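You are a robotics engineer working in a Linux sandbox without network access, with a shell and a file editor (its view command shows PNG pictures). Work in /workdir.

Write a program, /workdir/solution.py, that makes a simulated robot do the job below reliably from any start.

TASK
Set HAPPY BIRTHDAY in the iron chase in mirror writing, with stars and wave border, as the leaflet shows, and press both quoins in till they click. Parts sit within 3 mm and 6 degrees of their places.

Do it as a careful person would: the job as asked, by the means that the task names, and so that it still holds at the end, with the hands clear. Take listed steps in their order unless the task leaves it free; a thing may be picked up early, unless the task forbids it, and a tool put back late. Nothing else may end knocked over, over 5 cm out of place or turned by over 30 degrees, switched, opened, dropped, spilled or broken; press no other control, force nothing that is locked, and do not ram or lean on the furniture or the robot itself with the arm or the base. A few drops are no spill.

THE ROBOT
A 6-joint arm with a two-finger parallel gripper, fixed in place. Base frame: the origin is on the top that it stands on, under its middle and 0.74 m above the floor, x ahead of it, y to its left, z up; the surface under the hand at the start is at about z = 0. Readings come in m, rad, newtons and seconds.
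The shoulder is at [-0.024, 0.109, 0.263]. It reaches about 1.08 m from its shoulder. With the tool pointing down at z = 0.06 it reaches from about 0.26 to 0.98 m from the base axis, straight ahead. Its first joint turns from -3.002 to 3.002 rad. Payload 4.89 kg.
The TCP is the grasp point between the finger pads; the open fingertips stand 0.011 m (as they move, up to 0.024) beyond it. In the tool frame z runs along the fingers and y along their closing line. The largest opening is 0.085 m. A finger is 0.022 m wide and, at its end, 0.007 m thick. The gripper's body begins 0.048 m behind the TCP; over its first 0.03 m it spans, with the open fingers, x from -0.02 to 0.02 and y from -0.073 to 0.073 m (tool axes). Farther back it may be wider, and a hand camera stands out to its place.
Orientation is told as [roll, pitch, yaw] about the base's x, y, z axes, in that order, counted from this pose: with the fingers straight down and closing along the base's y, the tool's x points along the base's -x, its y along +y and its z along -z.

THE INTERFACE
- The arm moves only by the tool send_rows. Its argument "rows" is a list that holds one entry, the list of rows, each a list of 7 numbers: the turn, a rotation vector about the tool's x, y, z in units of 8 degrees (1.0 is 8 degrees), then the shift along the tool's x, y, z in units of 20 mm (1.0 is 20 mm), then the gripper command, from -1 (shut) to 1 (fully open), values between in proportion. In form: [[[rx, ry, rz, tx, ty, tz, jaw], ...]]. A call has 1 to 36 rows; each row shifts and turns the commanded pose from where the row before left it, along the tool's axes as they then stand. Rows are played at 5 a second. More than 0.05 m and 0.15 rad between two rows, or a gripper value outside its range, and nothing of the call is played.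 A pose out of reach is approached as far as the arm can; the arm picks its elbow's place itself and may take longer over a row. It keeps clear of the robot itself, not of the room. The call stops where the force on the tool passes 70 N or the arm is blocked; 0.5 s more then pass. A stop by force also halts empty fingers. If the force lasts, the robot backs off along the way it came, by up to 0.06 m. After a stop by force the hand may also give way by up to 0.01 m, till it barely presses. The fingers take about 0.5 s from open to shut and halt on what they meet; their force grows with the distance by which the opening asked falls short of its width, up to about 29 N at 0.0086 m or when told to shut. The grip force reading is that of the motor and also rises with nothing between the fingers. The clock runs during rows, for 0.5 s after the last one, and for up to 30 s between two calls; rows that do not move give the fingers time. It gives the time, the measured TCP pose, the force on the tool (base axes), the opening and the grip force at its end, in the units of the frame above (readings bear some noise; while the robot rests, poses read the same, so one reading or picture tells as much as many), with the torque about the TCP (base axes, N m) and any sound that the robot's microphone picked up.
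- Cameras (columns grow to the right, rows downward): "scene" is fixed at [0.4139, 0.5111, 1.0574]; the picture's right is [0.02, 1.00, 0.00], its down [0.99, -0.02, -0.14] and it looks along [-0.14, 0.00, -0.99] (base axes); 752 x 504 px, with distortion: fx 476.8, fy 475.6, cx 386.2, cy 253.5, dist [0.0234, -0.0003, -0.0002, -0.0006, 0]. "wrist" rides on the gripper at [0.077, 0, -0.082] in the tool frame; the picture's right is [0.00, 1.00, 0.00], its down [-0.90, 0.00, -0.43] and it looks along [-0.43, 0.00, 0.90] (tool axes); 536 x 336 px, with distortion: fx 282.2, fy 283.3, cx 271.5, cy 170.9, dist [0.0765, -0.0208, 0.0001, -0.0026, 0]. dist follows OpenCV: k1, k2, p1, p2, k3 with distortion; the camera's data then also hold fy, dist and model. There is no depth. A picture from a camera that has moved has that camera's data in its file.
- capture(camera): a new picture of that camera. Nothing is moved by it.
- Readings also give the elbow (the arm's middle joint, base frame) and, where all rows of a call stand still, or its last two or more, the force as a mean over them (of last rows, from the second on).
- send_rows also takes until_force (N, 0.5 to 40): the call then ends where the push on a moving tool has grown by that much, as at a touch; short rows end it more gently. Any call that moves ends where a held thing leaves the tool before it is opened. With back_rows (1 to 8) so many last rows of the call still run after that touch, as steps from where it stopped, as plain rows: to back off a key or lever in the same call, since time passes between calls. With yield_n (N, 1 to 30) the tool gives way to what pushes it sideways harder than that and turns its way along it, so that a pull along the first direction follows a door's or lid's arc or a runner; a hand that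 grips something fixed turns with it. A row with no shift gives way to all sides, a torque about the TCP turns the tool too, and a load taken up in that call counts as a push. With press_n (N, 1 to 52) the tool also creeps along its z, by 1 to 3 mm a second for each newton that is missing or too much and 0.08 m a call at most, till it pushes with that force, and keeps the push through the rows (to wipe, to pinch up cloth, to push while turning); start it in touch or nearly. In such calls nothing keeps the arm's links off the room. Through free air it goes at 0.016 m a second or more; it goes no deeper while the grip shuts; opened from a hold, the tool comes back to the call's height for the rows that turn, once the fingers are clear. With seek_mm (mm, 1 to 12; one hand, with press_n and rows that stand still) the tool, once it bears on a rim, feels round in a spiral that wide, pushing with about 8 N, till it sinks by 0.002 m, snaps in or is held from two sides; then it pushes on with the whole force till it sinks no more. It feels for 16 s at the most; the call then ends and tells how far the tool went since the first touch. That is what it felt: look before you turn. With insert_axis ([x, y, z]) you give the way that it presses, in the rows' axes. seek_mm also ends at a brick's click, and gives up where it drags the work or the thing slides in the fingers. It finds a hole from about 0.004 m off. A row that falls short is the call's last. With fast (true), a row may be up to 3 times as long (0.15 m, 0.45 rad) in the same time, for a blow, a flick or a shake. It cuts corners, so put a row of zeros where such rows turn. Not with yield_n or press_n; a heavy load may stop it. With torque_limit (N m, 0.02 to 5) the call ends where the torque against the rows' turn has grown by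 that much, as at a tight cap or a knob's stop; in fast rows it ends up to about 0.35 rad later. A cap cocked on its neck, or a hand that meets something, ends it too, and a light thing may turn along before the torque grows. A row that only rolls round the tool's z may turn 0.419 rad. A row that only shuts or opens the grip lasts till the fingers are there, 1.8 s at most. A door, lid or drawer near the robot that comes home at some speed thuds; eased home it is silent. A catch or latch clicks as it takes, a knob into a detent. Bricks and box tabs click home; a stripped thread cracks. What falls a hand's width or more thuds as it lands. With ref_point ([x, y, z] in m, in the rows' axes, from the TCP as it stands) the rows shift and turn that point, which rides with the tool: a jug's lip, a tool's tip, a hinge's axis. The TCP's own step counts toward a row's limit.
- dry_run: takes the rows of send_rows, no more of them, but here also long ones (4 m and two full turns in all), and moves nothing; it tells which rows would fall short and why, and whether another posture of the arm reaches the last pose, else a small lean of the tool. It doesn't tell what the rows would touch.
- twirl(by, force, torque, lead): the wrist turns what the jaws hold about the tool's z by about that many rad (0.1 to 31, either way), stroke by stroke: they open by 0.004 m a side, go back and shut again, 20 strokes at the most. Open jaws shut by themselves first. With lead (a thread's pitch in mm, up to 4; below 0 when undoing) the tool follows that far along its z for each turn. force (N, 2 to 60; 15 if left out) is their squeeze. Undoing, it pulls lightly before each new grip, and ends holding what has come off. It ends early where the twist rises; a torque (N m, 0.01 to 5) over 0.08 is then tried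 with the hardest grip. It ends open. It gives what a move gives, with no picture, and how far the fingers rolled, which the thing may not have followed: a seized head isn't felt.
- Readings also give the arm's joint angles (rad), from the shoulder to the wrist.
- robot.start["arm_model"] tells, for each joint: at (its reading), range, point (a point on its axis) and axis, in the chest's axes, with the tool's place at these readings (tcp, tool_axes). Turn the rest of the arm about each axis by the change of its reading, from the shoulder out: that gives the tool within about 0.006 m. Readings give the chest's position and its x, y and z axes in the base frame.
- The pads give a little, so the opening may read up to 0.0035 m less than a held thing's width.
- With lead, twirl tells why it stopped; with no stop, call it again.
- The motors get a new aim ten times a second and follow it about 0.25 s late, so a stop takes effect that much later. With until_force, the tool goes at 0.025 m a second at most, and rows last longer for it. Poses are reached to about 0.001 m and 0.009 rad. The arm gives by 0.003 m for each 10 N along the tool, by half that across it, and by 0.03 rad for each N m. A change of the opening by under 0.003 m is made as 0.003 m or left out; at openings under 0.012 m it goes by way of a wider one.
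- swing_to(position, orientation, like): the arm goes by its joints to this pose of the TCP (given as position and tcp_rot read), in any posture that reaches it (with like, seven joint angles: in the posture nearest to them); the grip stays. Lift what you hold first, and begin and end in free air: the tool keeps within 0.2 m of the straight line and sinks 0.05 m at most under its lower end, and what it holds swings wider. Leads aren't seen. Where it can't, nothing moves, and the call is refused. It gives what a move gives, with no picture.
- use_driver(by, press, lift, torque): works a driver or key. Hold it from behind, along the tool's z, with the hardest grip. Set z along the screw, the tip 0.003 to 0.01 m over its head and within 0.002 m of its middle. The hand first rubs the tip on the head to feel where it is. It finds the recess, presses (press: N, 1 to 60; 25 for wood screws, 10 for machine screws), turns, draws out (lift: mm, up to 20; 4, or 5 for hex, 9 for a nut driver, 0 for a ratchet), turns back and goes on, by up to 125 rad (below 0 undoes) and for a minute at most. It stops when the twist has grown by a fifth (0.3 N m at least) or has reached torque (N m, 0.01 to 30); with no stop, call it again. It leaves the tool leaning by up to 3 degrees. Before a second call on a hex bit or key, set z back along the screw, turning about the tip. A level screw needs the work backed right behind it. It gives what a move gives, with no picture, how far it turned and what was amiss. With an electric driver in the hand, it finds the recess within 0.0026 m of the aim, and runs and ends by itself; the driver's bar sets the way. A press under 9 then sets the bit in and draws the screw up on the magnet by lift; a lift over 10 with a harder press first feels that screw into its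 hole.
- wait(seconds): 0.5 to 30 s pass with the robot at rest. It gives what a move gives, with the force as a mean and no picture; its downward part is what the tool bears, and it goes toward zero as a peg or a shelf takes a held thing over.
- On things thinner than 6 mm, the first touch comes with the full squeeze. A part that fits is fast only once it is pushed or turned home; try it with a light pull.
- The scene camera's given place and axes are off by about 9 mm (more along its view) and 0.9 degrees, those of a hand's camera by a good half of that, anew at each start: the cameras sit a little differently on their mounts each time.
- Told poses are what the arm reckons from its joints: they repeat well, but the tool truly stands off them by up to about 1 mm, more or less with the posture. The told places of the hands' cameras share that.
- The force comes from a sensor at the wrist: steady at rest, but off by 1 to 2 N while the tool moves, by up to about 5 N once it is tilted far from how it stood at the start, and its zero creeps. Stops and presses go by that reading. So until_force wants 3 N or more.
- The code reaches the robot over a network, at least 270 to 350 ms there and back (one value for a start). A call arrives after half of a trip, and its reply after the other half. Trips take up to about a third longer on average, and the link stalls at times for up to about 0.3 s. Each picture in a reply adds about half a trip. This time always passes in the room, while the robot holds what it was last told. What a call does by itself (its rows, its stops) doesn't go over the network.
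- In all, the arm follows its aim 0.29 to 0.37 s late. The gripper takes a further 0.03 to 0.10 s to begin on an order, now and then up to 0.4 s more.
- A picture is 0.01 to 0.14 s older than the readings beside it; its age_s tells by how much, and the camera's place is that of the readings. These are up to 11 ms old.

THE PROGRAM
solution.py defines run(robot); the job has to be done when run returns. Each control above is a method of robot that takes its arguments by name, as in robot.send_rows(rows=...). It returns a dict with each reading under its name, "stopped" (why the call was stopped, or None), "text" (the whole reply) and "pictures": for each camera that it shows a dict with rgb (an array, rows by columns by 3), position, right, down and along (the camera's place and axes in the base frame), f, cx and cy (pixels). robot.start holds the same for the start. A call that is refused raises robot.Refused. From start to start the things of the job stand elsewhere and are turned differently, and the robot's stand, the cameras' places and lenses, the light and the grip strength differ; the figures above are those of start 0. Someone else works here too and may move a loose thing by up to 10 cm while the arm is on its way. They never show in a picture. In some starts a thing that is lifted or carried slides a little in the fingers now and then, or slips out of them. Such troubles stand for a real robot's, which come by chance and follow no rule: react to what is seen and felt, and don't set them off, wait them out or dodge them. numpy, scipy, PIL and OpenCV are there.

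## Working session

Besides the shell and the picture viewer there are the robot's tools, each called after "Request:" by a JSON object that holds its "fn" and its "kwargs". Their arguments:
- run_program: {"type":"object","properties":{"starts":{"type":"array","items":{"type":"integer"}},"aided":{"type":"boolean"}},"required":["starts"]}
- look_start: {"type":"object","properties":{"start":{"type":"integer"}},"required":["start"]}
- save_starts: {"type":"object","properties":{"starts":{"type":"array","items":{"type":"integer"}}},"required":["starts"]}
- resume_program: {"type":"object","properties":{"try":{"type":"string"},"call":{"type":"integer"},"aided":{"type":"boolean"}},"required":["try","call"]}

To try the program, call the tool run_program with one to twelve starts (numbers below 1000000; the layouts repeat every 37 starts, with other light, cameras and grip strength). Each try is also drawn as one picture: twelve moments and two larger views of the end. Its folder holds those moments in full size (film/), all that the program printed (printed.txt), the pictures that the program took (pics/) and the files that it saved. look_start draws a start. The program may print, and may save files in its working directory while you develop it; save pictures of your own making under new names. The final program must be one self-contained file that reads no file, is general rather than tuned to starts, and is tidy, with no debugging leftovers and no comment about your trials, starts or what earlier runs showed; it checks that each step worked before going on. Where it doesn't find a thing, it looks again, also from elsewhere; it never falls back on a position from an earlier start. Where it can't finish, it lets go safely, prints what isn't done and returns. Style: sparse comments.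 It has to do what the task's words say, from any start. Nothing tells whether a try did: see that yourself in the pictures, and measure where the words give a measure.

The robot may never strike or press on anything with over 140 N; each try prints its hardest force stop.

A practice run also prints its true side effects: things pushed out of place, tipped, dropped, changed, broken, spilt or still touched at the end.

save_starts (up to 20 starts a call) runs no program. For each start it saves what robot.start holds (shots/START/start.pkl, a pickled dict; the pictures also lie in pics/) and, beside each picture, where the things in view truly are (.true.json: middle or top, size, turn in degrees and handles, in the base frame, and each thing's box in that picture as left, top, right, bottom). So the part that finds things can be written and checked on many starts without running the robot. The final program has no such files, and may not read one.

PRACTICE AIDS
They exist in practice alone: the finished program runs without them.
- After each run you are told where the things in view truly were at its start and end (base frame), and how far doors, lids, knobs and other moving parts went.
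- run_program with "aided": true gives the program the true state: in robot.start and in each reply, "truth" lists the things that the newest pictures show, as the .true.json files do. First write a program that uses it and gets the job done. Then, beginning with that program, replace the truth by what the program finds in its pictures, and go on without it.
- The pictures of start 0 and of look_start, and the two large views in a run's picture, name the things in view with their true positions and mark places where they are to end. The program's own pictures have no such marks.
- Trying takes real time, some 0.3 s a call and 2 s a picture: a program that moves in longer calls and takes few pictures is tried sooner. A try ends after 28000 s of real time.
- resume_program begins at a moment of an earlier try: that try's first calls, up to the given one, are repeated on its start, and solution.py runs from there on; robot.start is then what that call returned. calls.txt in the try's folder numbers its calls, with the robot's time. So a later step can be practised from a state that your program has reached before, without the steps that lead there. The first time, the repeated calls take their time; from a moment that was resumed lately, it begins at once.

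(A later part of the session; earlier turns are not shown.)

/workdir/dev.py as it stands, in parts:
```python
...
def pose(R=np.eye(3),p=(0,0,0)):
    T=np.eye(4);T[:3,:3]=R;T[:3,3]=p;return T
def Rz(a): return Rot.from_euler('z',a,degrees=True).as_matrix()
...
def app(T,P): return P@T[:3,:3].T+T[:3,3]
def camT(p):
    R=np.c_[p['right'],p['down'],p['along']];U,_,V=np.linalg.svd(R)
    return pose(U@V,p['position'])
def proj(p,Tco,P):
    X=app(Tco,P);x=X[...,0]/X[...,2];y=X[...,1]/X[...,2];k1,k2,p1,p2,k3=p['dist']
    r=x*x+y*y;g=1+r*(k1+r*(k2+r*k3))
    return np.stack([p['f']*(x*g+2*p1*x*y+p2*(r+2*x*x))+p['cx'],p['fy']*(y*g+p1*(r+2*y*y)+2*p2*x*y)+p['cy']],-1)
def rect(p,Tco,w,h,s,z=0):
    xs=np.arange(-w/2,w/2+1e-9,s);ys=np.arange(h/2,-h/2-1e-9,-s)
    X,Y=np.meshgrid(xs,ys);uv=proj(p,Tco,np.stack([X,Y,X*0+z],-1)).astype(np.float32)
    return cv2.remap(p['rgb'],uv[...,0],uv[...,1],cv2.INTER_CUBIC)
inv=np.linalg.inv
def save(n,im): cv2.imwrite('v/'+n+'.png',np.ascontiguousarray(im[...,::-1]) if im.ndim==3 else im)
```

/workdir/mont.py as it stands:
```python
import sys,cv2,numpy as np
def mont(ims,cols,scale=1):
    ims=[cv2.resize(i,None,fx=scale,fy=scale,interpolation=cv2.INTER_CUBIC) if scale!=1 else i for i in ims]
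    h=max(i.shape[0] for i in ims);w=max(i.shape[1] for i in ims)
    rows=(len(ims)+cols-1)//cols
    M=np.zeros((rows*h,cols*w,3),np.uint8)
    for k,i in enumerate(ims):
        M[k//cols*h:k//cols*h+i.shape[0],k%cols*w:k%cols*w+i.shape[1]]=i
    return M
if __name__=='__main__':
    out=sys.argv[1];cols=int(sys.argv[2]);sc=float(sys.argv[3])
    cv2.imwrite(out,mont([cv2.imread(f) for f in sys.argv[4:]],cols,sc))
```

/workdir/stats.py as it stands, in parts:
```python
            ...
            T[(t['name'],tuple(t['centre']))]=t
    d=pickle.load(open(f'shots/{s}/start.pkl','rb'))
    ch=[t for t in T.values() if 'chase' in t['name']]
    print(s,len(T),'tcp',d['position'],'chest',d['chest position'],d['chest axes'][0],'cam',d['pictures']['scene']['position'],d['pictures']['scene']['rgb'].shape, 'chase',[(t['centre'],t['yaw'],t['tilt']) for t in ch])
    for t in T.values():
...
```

View /workdir/v/a.png

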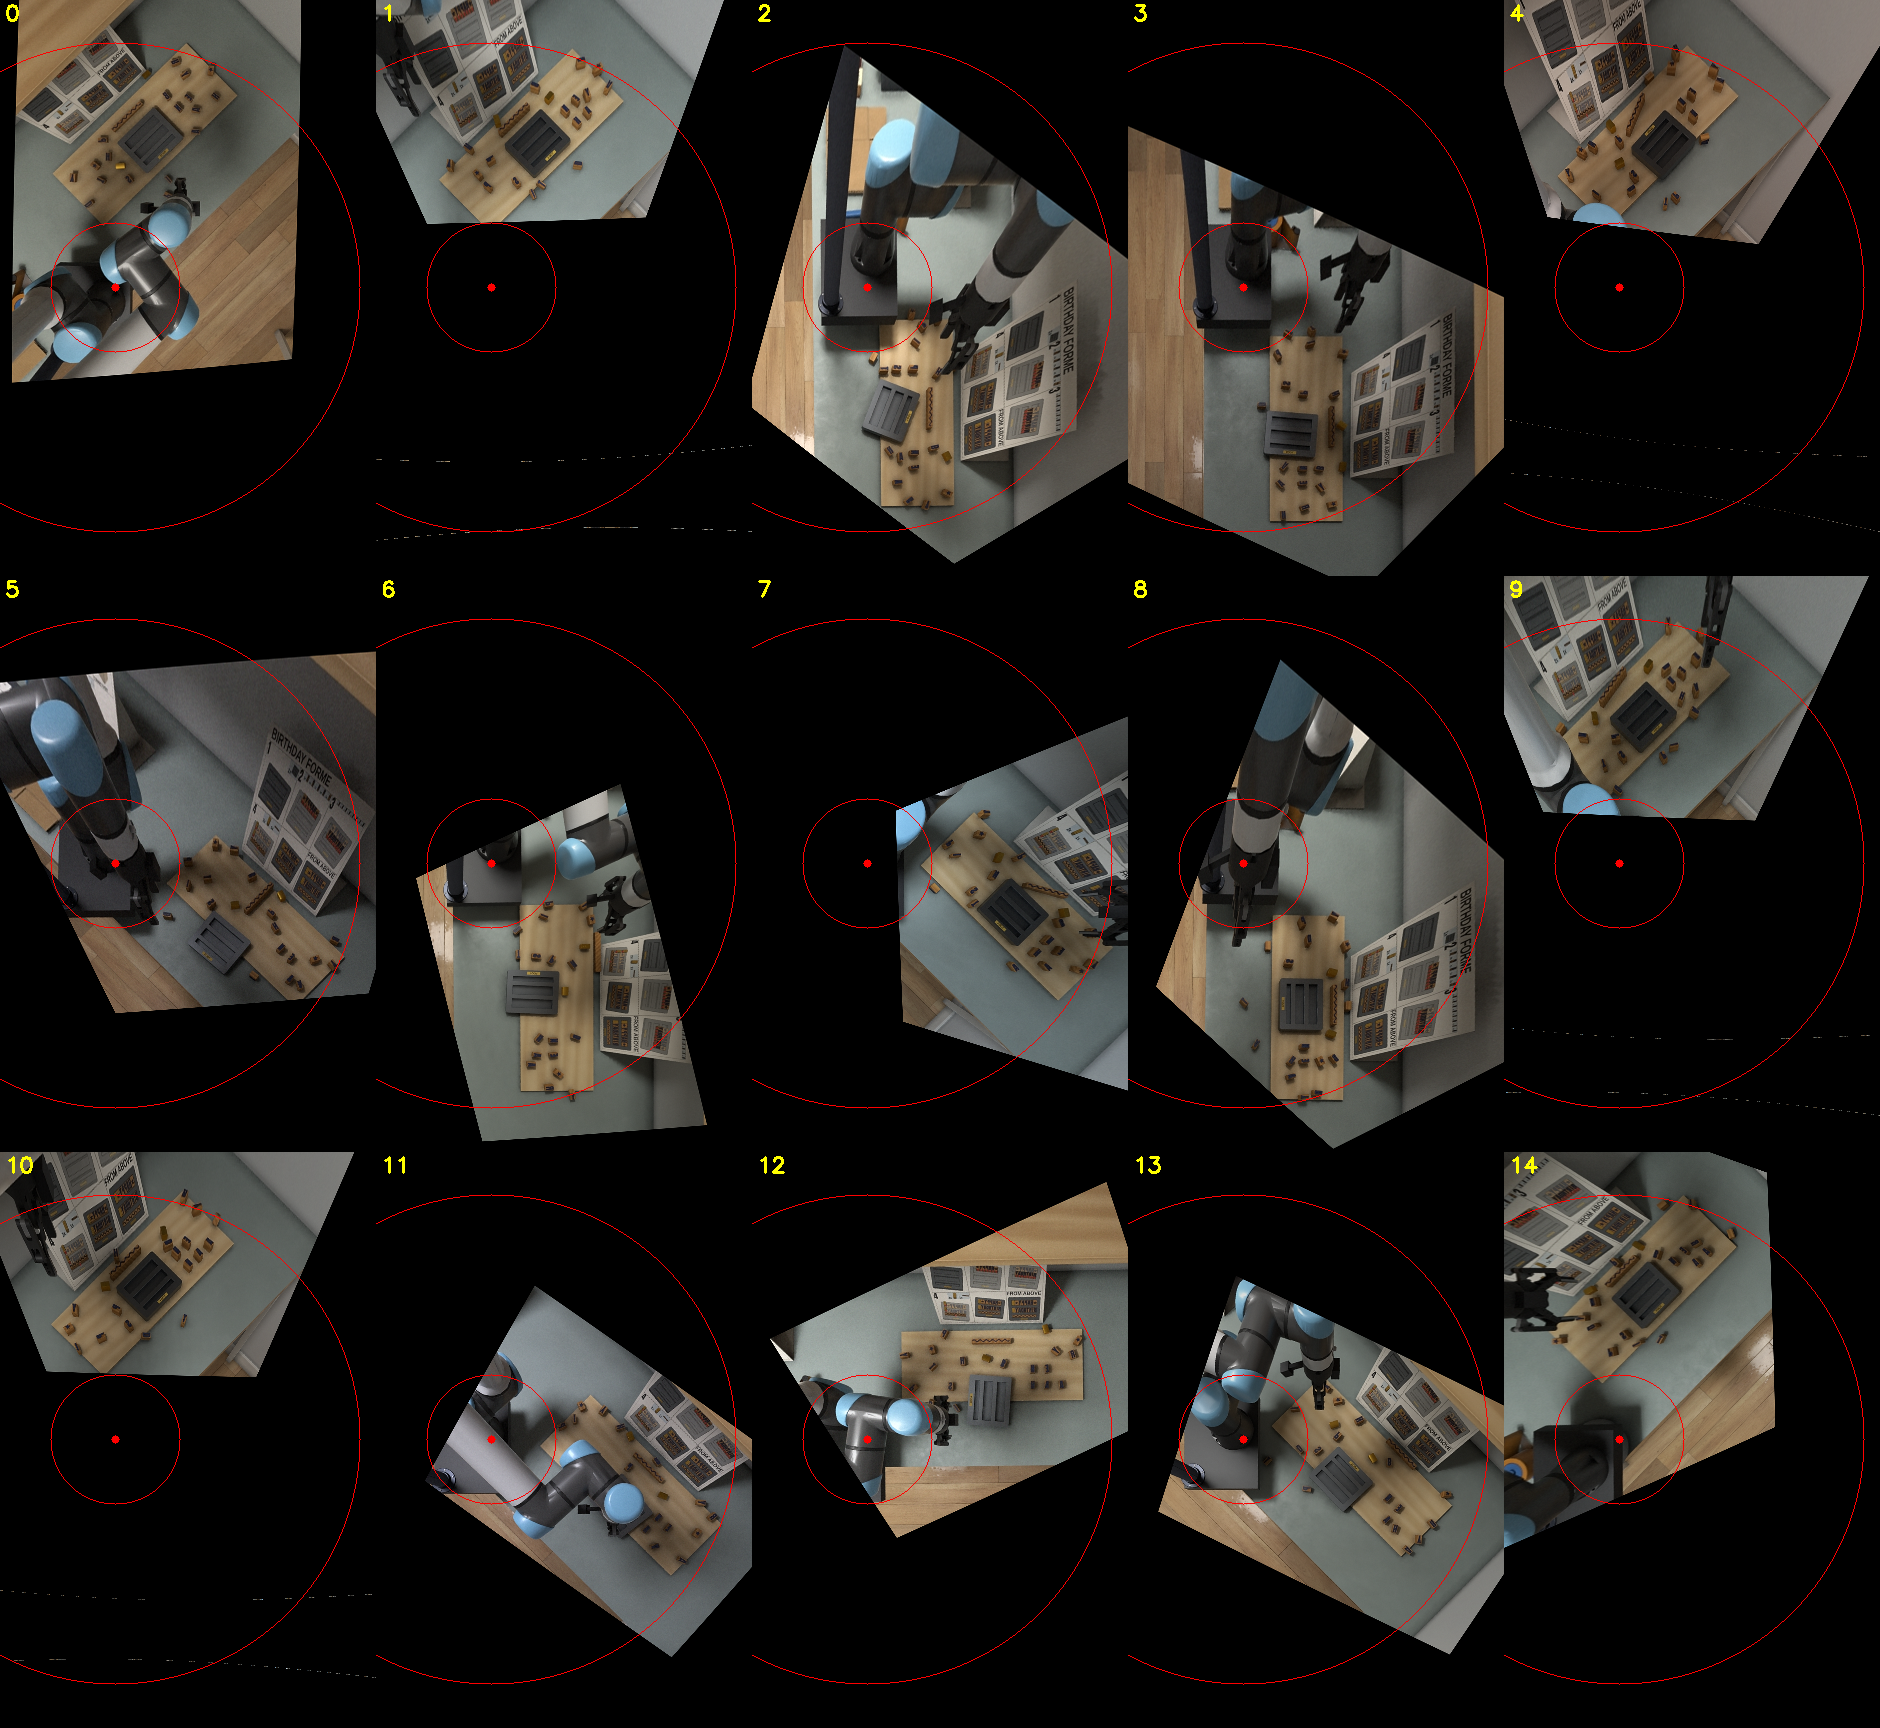

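```bash
cd /workdir; cat > board1.py <<'E'
from dev import *
import time
def find_board(p):
    s=0.006;T=pose(np.eye(3),[0.2,0,0.009])
    xs=np.arange(-1.0,1.0,s);ys=np.arange(-1.2,1.2,s);X,Y=np.meshgrid(xs,ys);P=np.stack([X+.2,Y,X*0+.009],-1)
    Tc=inv(camT(p));C=app(Tc,P);uv=proj(p,Tc,P).astype(np.float32)
    ok=(C[...,2]>.2)&(np.hypot(C[...,0],C[...,1])<1.1*C[...,2])&(uv[...,0]>0)&(uv[...,1]>0)&(uv[...,0]<751)&(uv[...,1]<503)
    im=np.log(cv2.remap(cv2.GaussianBlur(p['rgb'],(0,0),1),uv[...,0],uv[...,1],1).astype(np.float32)+8)
    w=np.clip((im[...,0]-im[...,2]-.25)/.1,-1,1)*ok
    wood=np.maximum(w,0).astype(np.float32)
    best=(-1e9,)
    g=np.arange(-80,81)*s;U,V=np.meshgrid(g,g)
    for a in np.arange(-90,90,2.):
        c,sn=np.cos(np.radians(a)),np.sin(np.radians(a))
        d=np.maximum(np.abs(U*c+V*sn)-.365,np.abs(-U*sn+V*c)-.145)
        k=(np.clip(-d/s,-1,1)*(np.abs(d)<.04)).astype(np.float32)
        r=cv2.filter2D(wood,-1,k,borderType=cv2.BORDER_CONSTANT);i=np.unravel_index(r.argmax(),r.shape)
        if r[i]>best[0]:best=(r[i],a,P[i])
    _,a,c=best
    if np.cos(np.radians(a))*c[0]+np.sin(np.radians(a))*c[1]<0:a+=180
    return pose(Rz(a),c),best[0]
if __name__=='__main__':
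  ims=[];B={}
  for s in range(37):
    d=pickle.load(open(f'shots/{s}/start.pkl','rb'));p=d['pictures']['scene']
    T,sc=find_board(p);B[s]=T
    print(s,T[:2,3].round(3),round(np.degrees(np.arctan2(T[1,0],T[0,0]))),int(sc),app(inv(T),np.array([.06,0,0]))[:2].round(3))
    im=rect(p,inv(camT(p))@T,.94,.6,0.0015).copy()
    im=np.clip(im*(190/np.percentile(im,95)),0,255).astype(np.uint8)
    cv2.putText(im,str(s),(5,20),0,.7,(255,255,0),2)
    ims.append(im)
  pickle.dump(B,open('boards.pkl','wb'))
  save('a',mont(ims[:15],3));save('b',mont(ims[15:27],3));save('c',mont(ims[27:],3))
E
time python3 board1.py
```

```text
0 [0.178 0.612] 44 1699 [-0.51  -0.358]
1 [0.22  0.582] 44 1659 [-0.519 -0.308]
2 [ 0.256 -0.504] -90 1388 [-0.504 -0.196]
3 [ 0.31  -0.564] -90 1562 [-0.564 -0.25 ]
4 [0.172 0.6  ] 46 1364 [-0.509 -0.336]
5 [ 0.622 -0.228] -44 1380 [-0.563 -0.226]
6 [ 0.322 -0.534] -90 1436 [-0.534 -0.262]
7 [ 0.652 -0.174] -44 1170 [-0.547 -0.286]
8 [ 0.316 -0.576] -90 1683 [-0.576 -0.256]
9 [0.172 0.63 ] 46 1263 [-0.531 -0.357]
10 [0.172 0.618] 46 1738 [-0.522 -0.349]
11 [ 0.616 -0.186] -44 1354 [-0.529 -0.252]
12 [0.562 0.294] 2 1532 [-0.512 -0.276]
13 [ 0.532 -0.102] -44 1474 [-0.41  -0.255]
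14 [0.154 0.6  ] 46 1471 [-0.497 -0.349]
15 [ 0.55  -0.264] -46 1434 [-0.53  -0.169]
16 [0.172 0.618] 44 1664 [-0.51  -0.367]
17 [0.184 0.63 ] 46 1421 [-0.539 -0.348]
18 [ 0.274 -0.582] -88 1109 [-0.589 -0.194]
19 [0.556 0.318] 0 1625 [-0.496 -0.318]
20 [0.544 0.324] 2 1504 [-0.495 -0.307]
21 [ 0.298 -0.582] -88 1025 [-0.59  -0.218]
22 [ 0.298 -0.558] -90 1631 [-0.558 -0.238]
23 [ 0.322 -0.564] -90 1611 [-0.564 -0.262]
24 [ 0.616 -0.204] -46 1511 [-0.533 -0.258]
25 [0.184 0.618] 46 1110 [-0.531 -0.34 ]
26 [0.442 0.294] 0 1232 [-0.382 -0.294]
27 [ 0.298 -0.51 ] -90 1703 [-0.51  -0.238]
28 [ 0.316 -0.528] -90 1662 [-0.528 -0.256]
29 [0.208 0.57 ] 44 1619 [-0.502 -0.307]
30 [ 0.628 -0.186] -44 1497 [-0.538 -0.261]
31 [0.178 0.612] 46 1533 [-0.522 -0.34 ]
32 [ 0.316 -0.57 ] -90 1402 [-0.57  -0.256]
33 [ 0.604 -0.186] -44 1624 [-0.521 -0.244]
34 [ 0.304 -0.57 ] -90 1494 [-0.57  -0.244]
35 [0.58  0.306] 0 1757 [-0.52  -0.306]
36 [0.142 0.618] 44 1401 [-0.488 -0.388]
real	0m43.205s
user	0m42.782s
sys	0m0.799s
```

View /workdir/v/a.png

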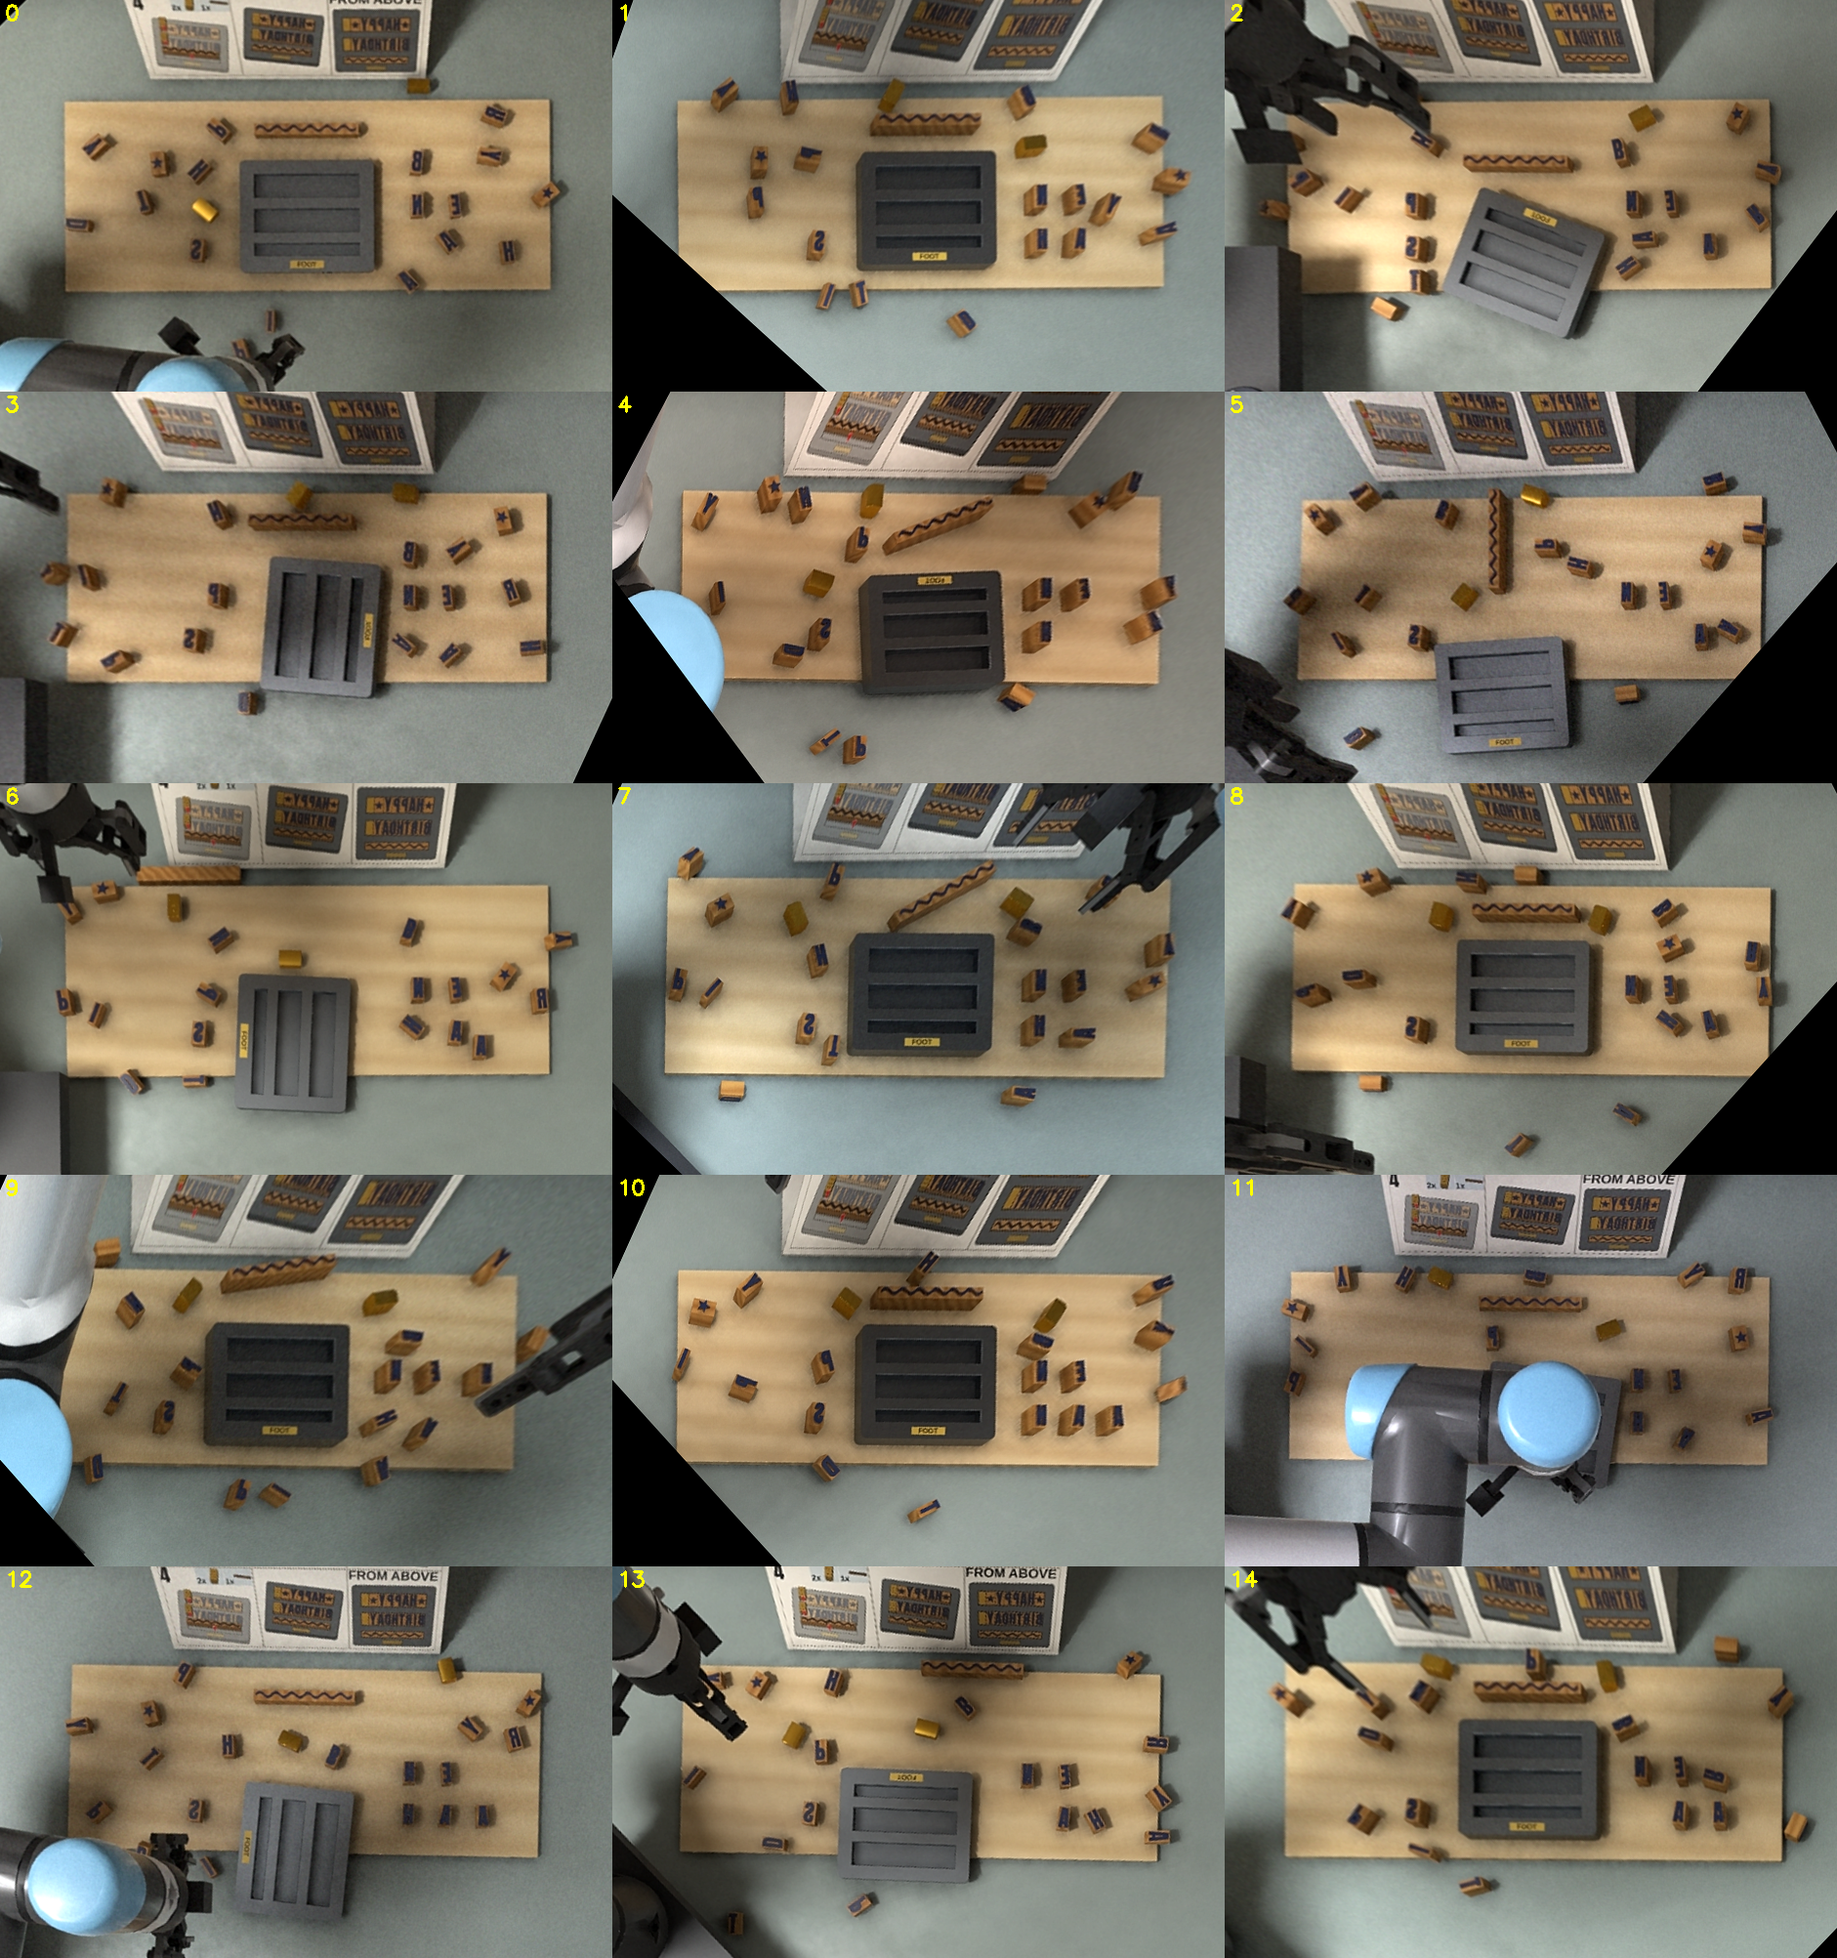

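View /workdir/v/b.png

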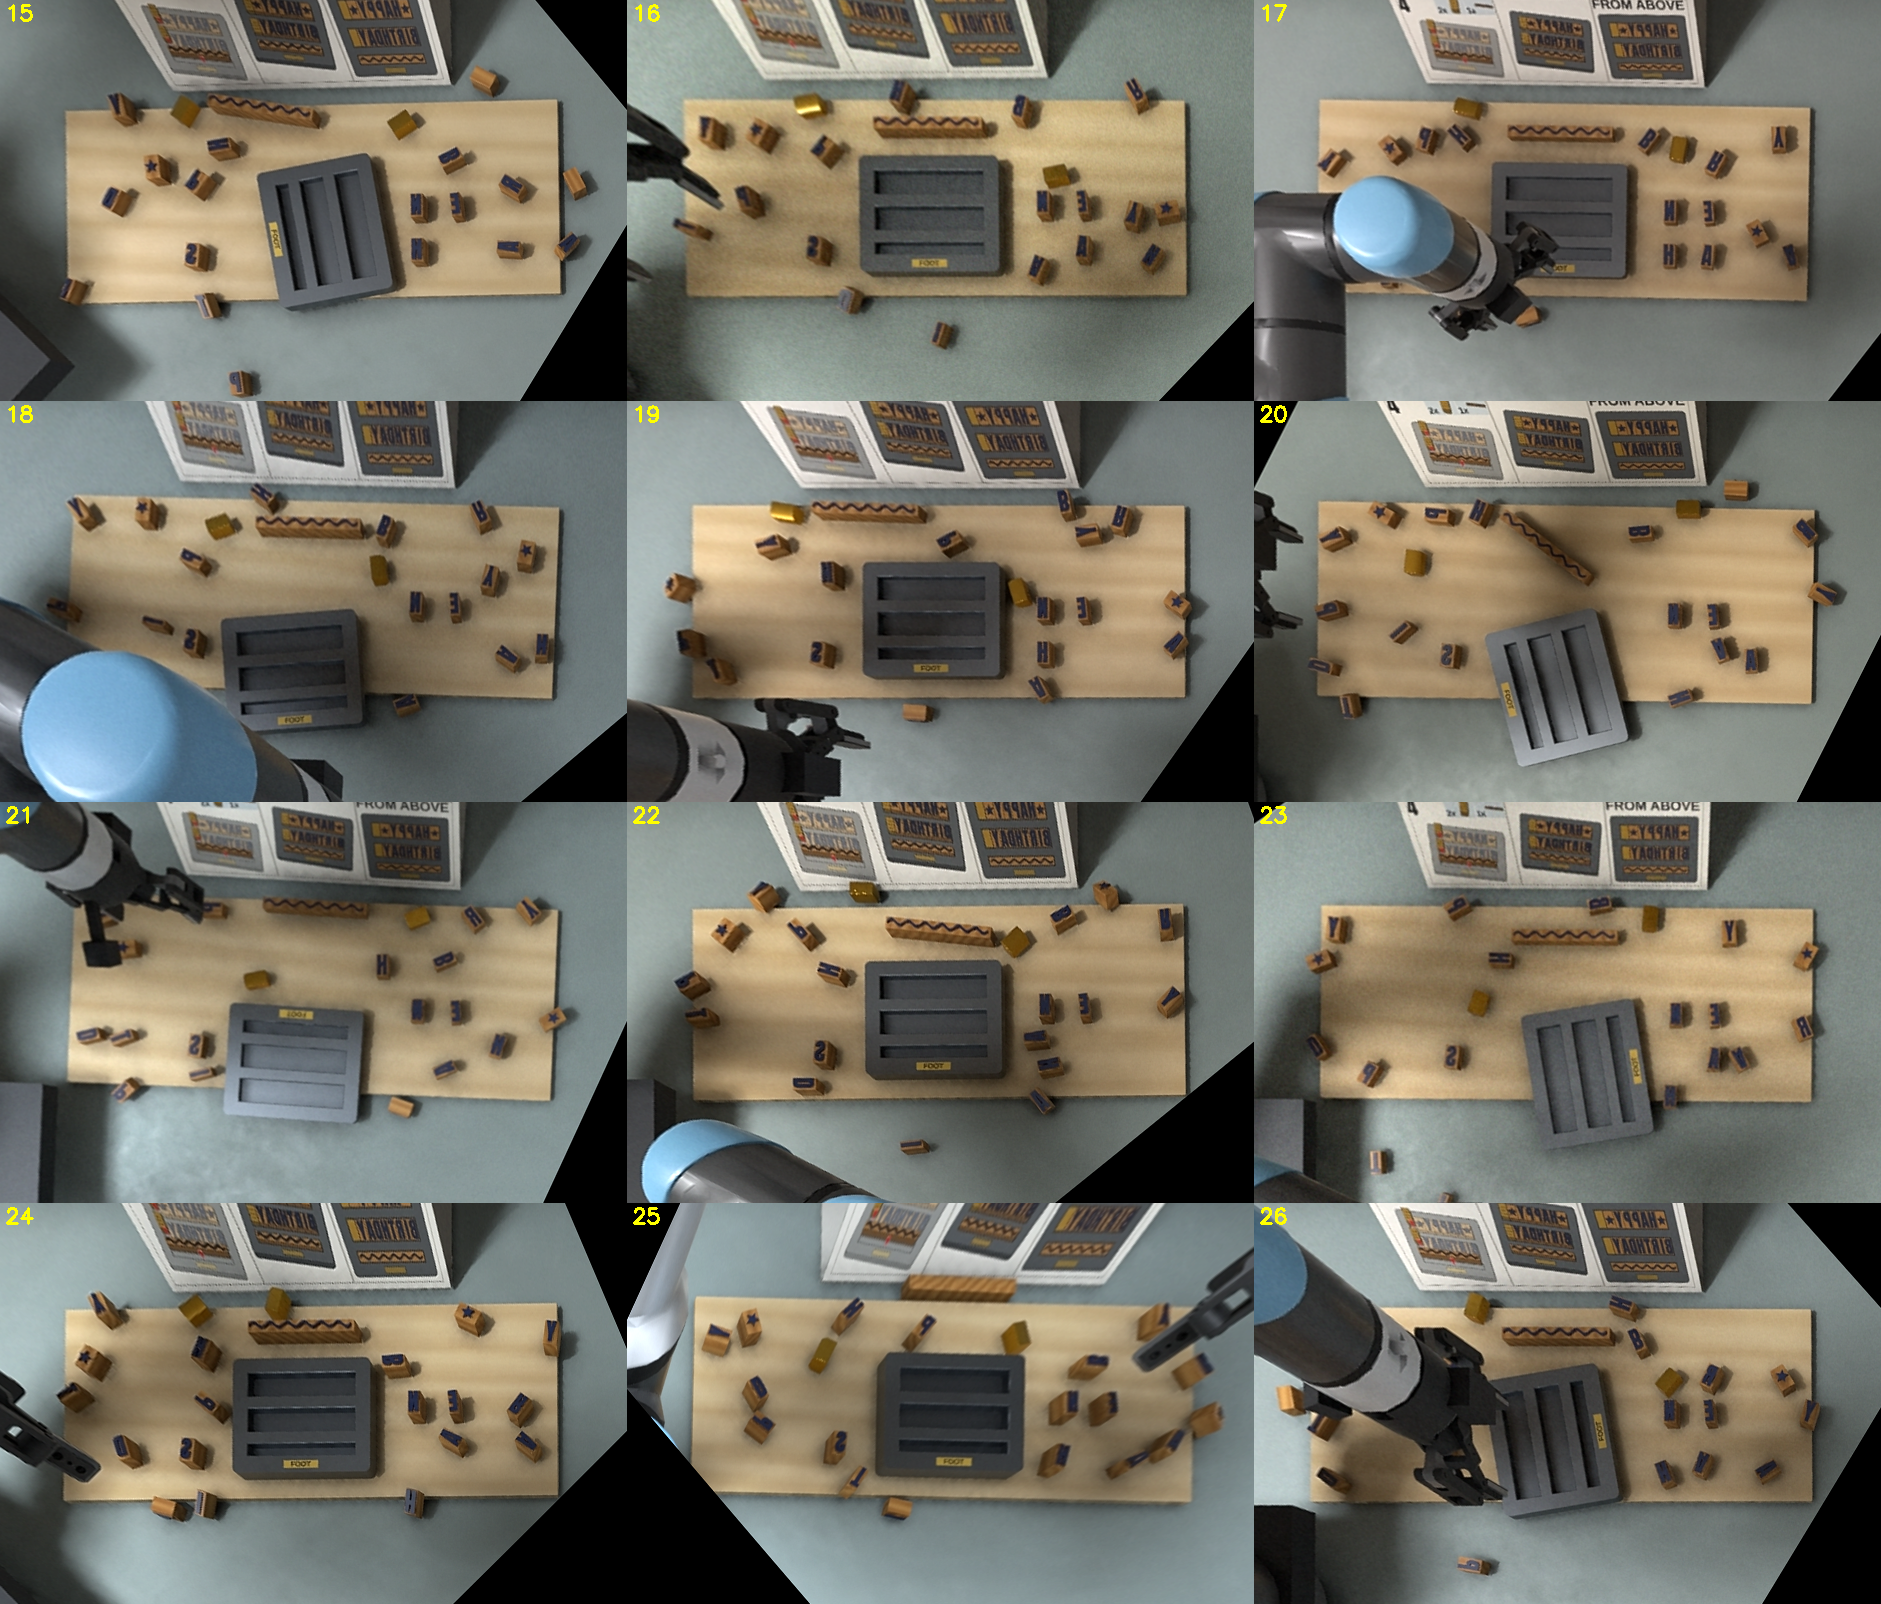

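View /workdir/v/c.png

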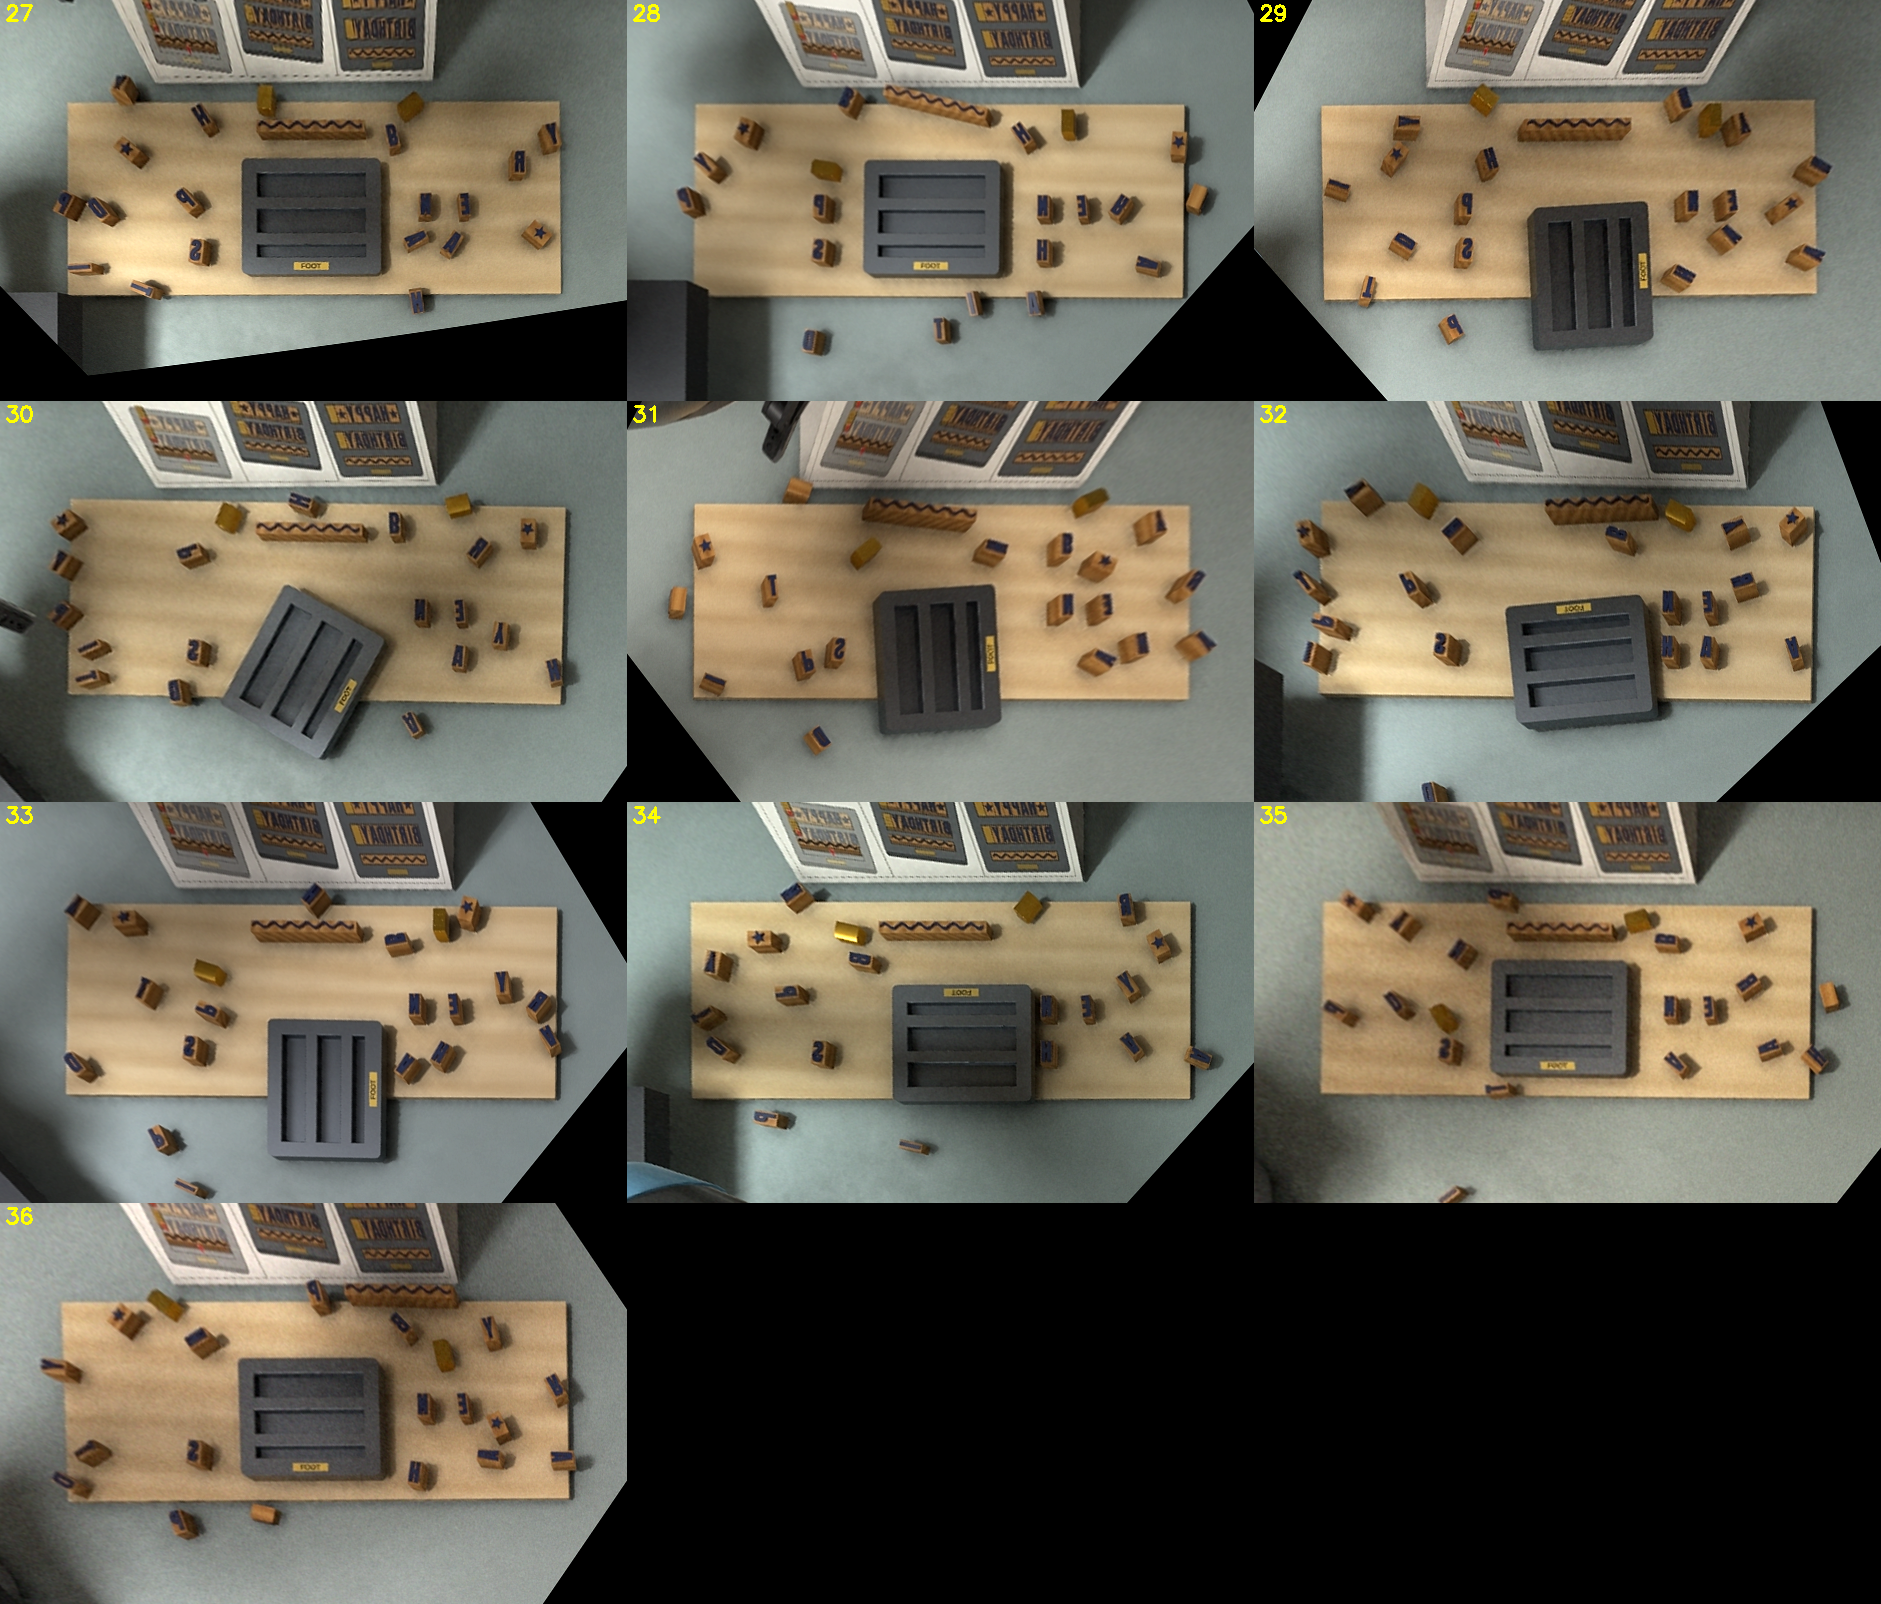

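```bash
cd /workdir
cat > exp_lib.py <<'E'
import numpy as np, time, pickle
from scipy.spatial.transform import Rotation as Rot
R0=np.diag([-1.,1,-1]);Z=np.array([0,0,1.])
def rot(r): return Rot.from_euler('xyz',r['tcp_rot']).as_matrix()@R0
def Rz(a): return Rot.from_euler('z',a,degrees=True).as_matrix()
def Ry(a): return Rot.from_euler('y',a,degrees=True).as_matrix()
def Rx(a): return Rot.from_euler('x',a,degrees=True).as_matrix()
CP=np.array([0.077,0,-0.082]);CA=np.array([-0.43,0,0.903])
def tip(w): return 0.011+np.sqrt(.0575**2-(.037-(.0854-w)/2)**2)-.044
class A:
    def __init__(s,robot):
        s.rb=robot;s.r=robot.start;s.p=np.array(s.r['position']);s.R=rot(s.r);s.w=0.085;s.log=[]
    def go(s,p=None,R=None,w=None,step=0.04,tag=None,hold=0,**k):
        p=s.p if p is None else np.array(p);R=s.R if R is None else R
        if w is not None:s.w=w
        rv=Rot.from_matrix(s.R.T@R).as_rotvec();d=p-s.p
        n=int(max(np.linalg.norm(d)/step,np.linalg.norm(rv)/0.14))+1
        rows=[];Rc=s.R;j=float(np.clip(s.w/0.0425-1,-1,1))
        for i in range(n):
            rows.append(list(np.degrees(rv/n)/8)+list(Rc.T@d/n/0.02)+[j])
            Rc=Rc@Rot.from_rotvec(rv/n).as_matrix()
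        rows+=[[0]*6+[j]]*hold
        for i in range(0,len(rows),36):
            s.r=s.rb.send_rows(rows=[rows[i:i+36]],**k)
            if s.r['stopped']:break
        s.p=p;s.R=R
        if s.r['stopped'] or k.get('press_n'): s.p=np.array(s.r['position']);s.R=rot(s.r)
        if tag or s.r['stopped']:s.show(tag,p)
        return s.r
    def show(s,tag,p=None):
        r=s.r;ex={k:v for k,v in r.items() if k not in('stopped','text','time','position','tcp_rot','force','moment','opening','grip_force','joint angles','elbow',"joints allow a turn about the tool's z of",'chest position','chest axes','truth','pictures')}
        print(tag,r['time'],r['position'],'err',None if p is None else ((r['position']-p)*1000).round(1),r['tcp_rot'],'F',r['force'],'M',r['moment'],'o',r['opening'],r['grip_force'],r['stopped'],ex)
    def cap(s,tag):
        r=s.rb.capture(camera='wrist')
        s.log.append((tag,{k:v for k,v in s.r.items() if k not in('pictures',)},r['pictures']['wrist'],r.get('truth')))
    def look(s,t,d,yaw,pitch,tag,roll=0):
        R=Rz(yaw)@Rx(roll)@Ry(pitch)@R0
        s.go(np.array(t)-R@(CP+CA*d),R);s.cap(tag)
    def dump(s): pickle.dump(s.log,open('log.pkl','wb'))
E
cat exp_lib.py > solution.py; cat >> solution.py <<'E'
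def run(robot):
    a=A(robot);T=robot.start['truth']
    c=np.array([0.2012,0.590,0.028]);C=Rz(45)
    a.go(c+0.1*Z,C@R0)
    for i in range(44):
        a.go(a.p+np.array([0.00015,0,0])*(1 if i<22 else -1));print(((a.p-c)*1000).round(2)[0],((a.r['position']-c)*1000).round(1),a.r['tcp_rot'],a.r['joint angles'])
    x=0.0785-0.0005
    for i in(1,2,3,4,5,15,7):
        t=T[i];wd=t['size'][0];p=np.array(t['centre']);top=t['foot_top_z'][1]
        R=Rz(t['yaw'])@R0
        off=0.011-wd/2+0.001
        if i==7:R=Rz(t['yaw']-360)@R0
        g=np.array([p[0],p[1],top-0.0085+tip(0.034)])+R[:,0]*off
        mid=Rz(45+((t['yaw']-45+180)%360-180)/2)@R0
        a.go(g+0.05*Z,R,w=0.05);a.cap('pre')
        a.go(g,tag='down');a.go(w=0,hold=2,tag='grip');a.cap('grip')
        a.go(g+0.05*Z,tag='lift');a.cap('lift')
        q=c+C@np.array([x-wd/2-off-0.002,0.0448,0.023-0.0085+tip(0.034)])
        a.go(q+0.03*Z,C@R0)
        a.go(q+0.003*Z,tag='hover');a.cap('hover')
        a.go(q-0.017*Z,step=0.0007,until_force=5,tag='ins');a.cap('ins')
        if a.p[2]>q[2]-0.006:
            a.go(hold=2,press_n=8,seek_mm=3,tag='seek');print(a.r['text'][:300])
        a.go(a.p+0.002*Z,tag='up')
        a.go(a.p+C@np.array([0.006,0,0]),step=0.0005,until_force=4,tag='slide');a.cap('slid')
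        a.go(w=0.042,hold=2,tag='open')
        a.go(a.p+0.05*Z);a.cap('after')
        x-=wd
    a.look(c,0.2,45,25,'done');a.look(c,0.2,135,25,'done')
    a.dump()
E
```

```text
(no output)
```

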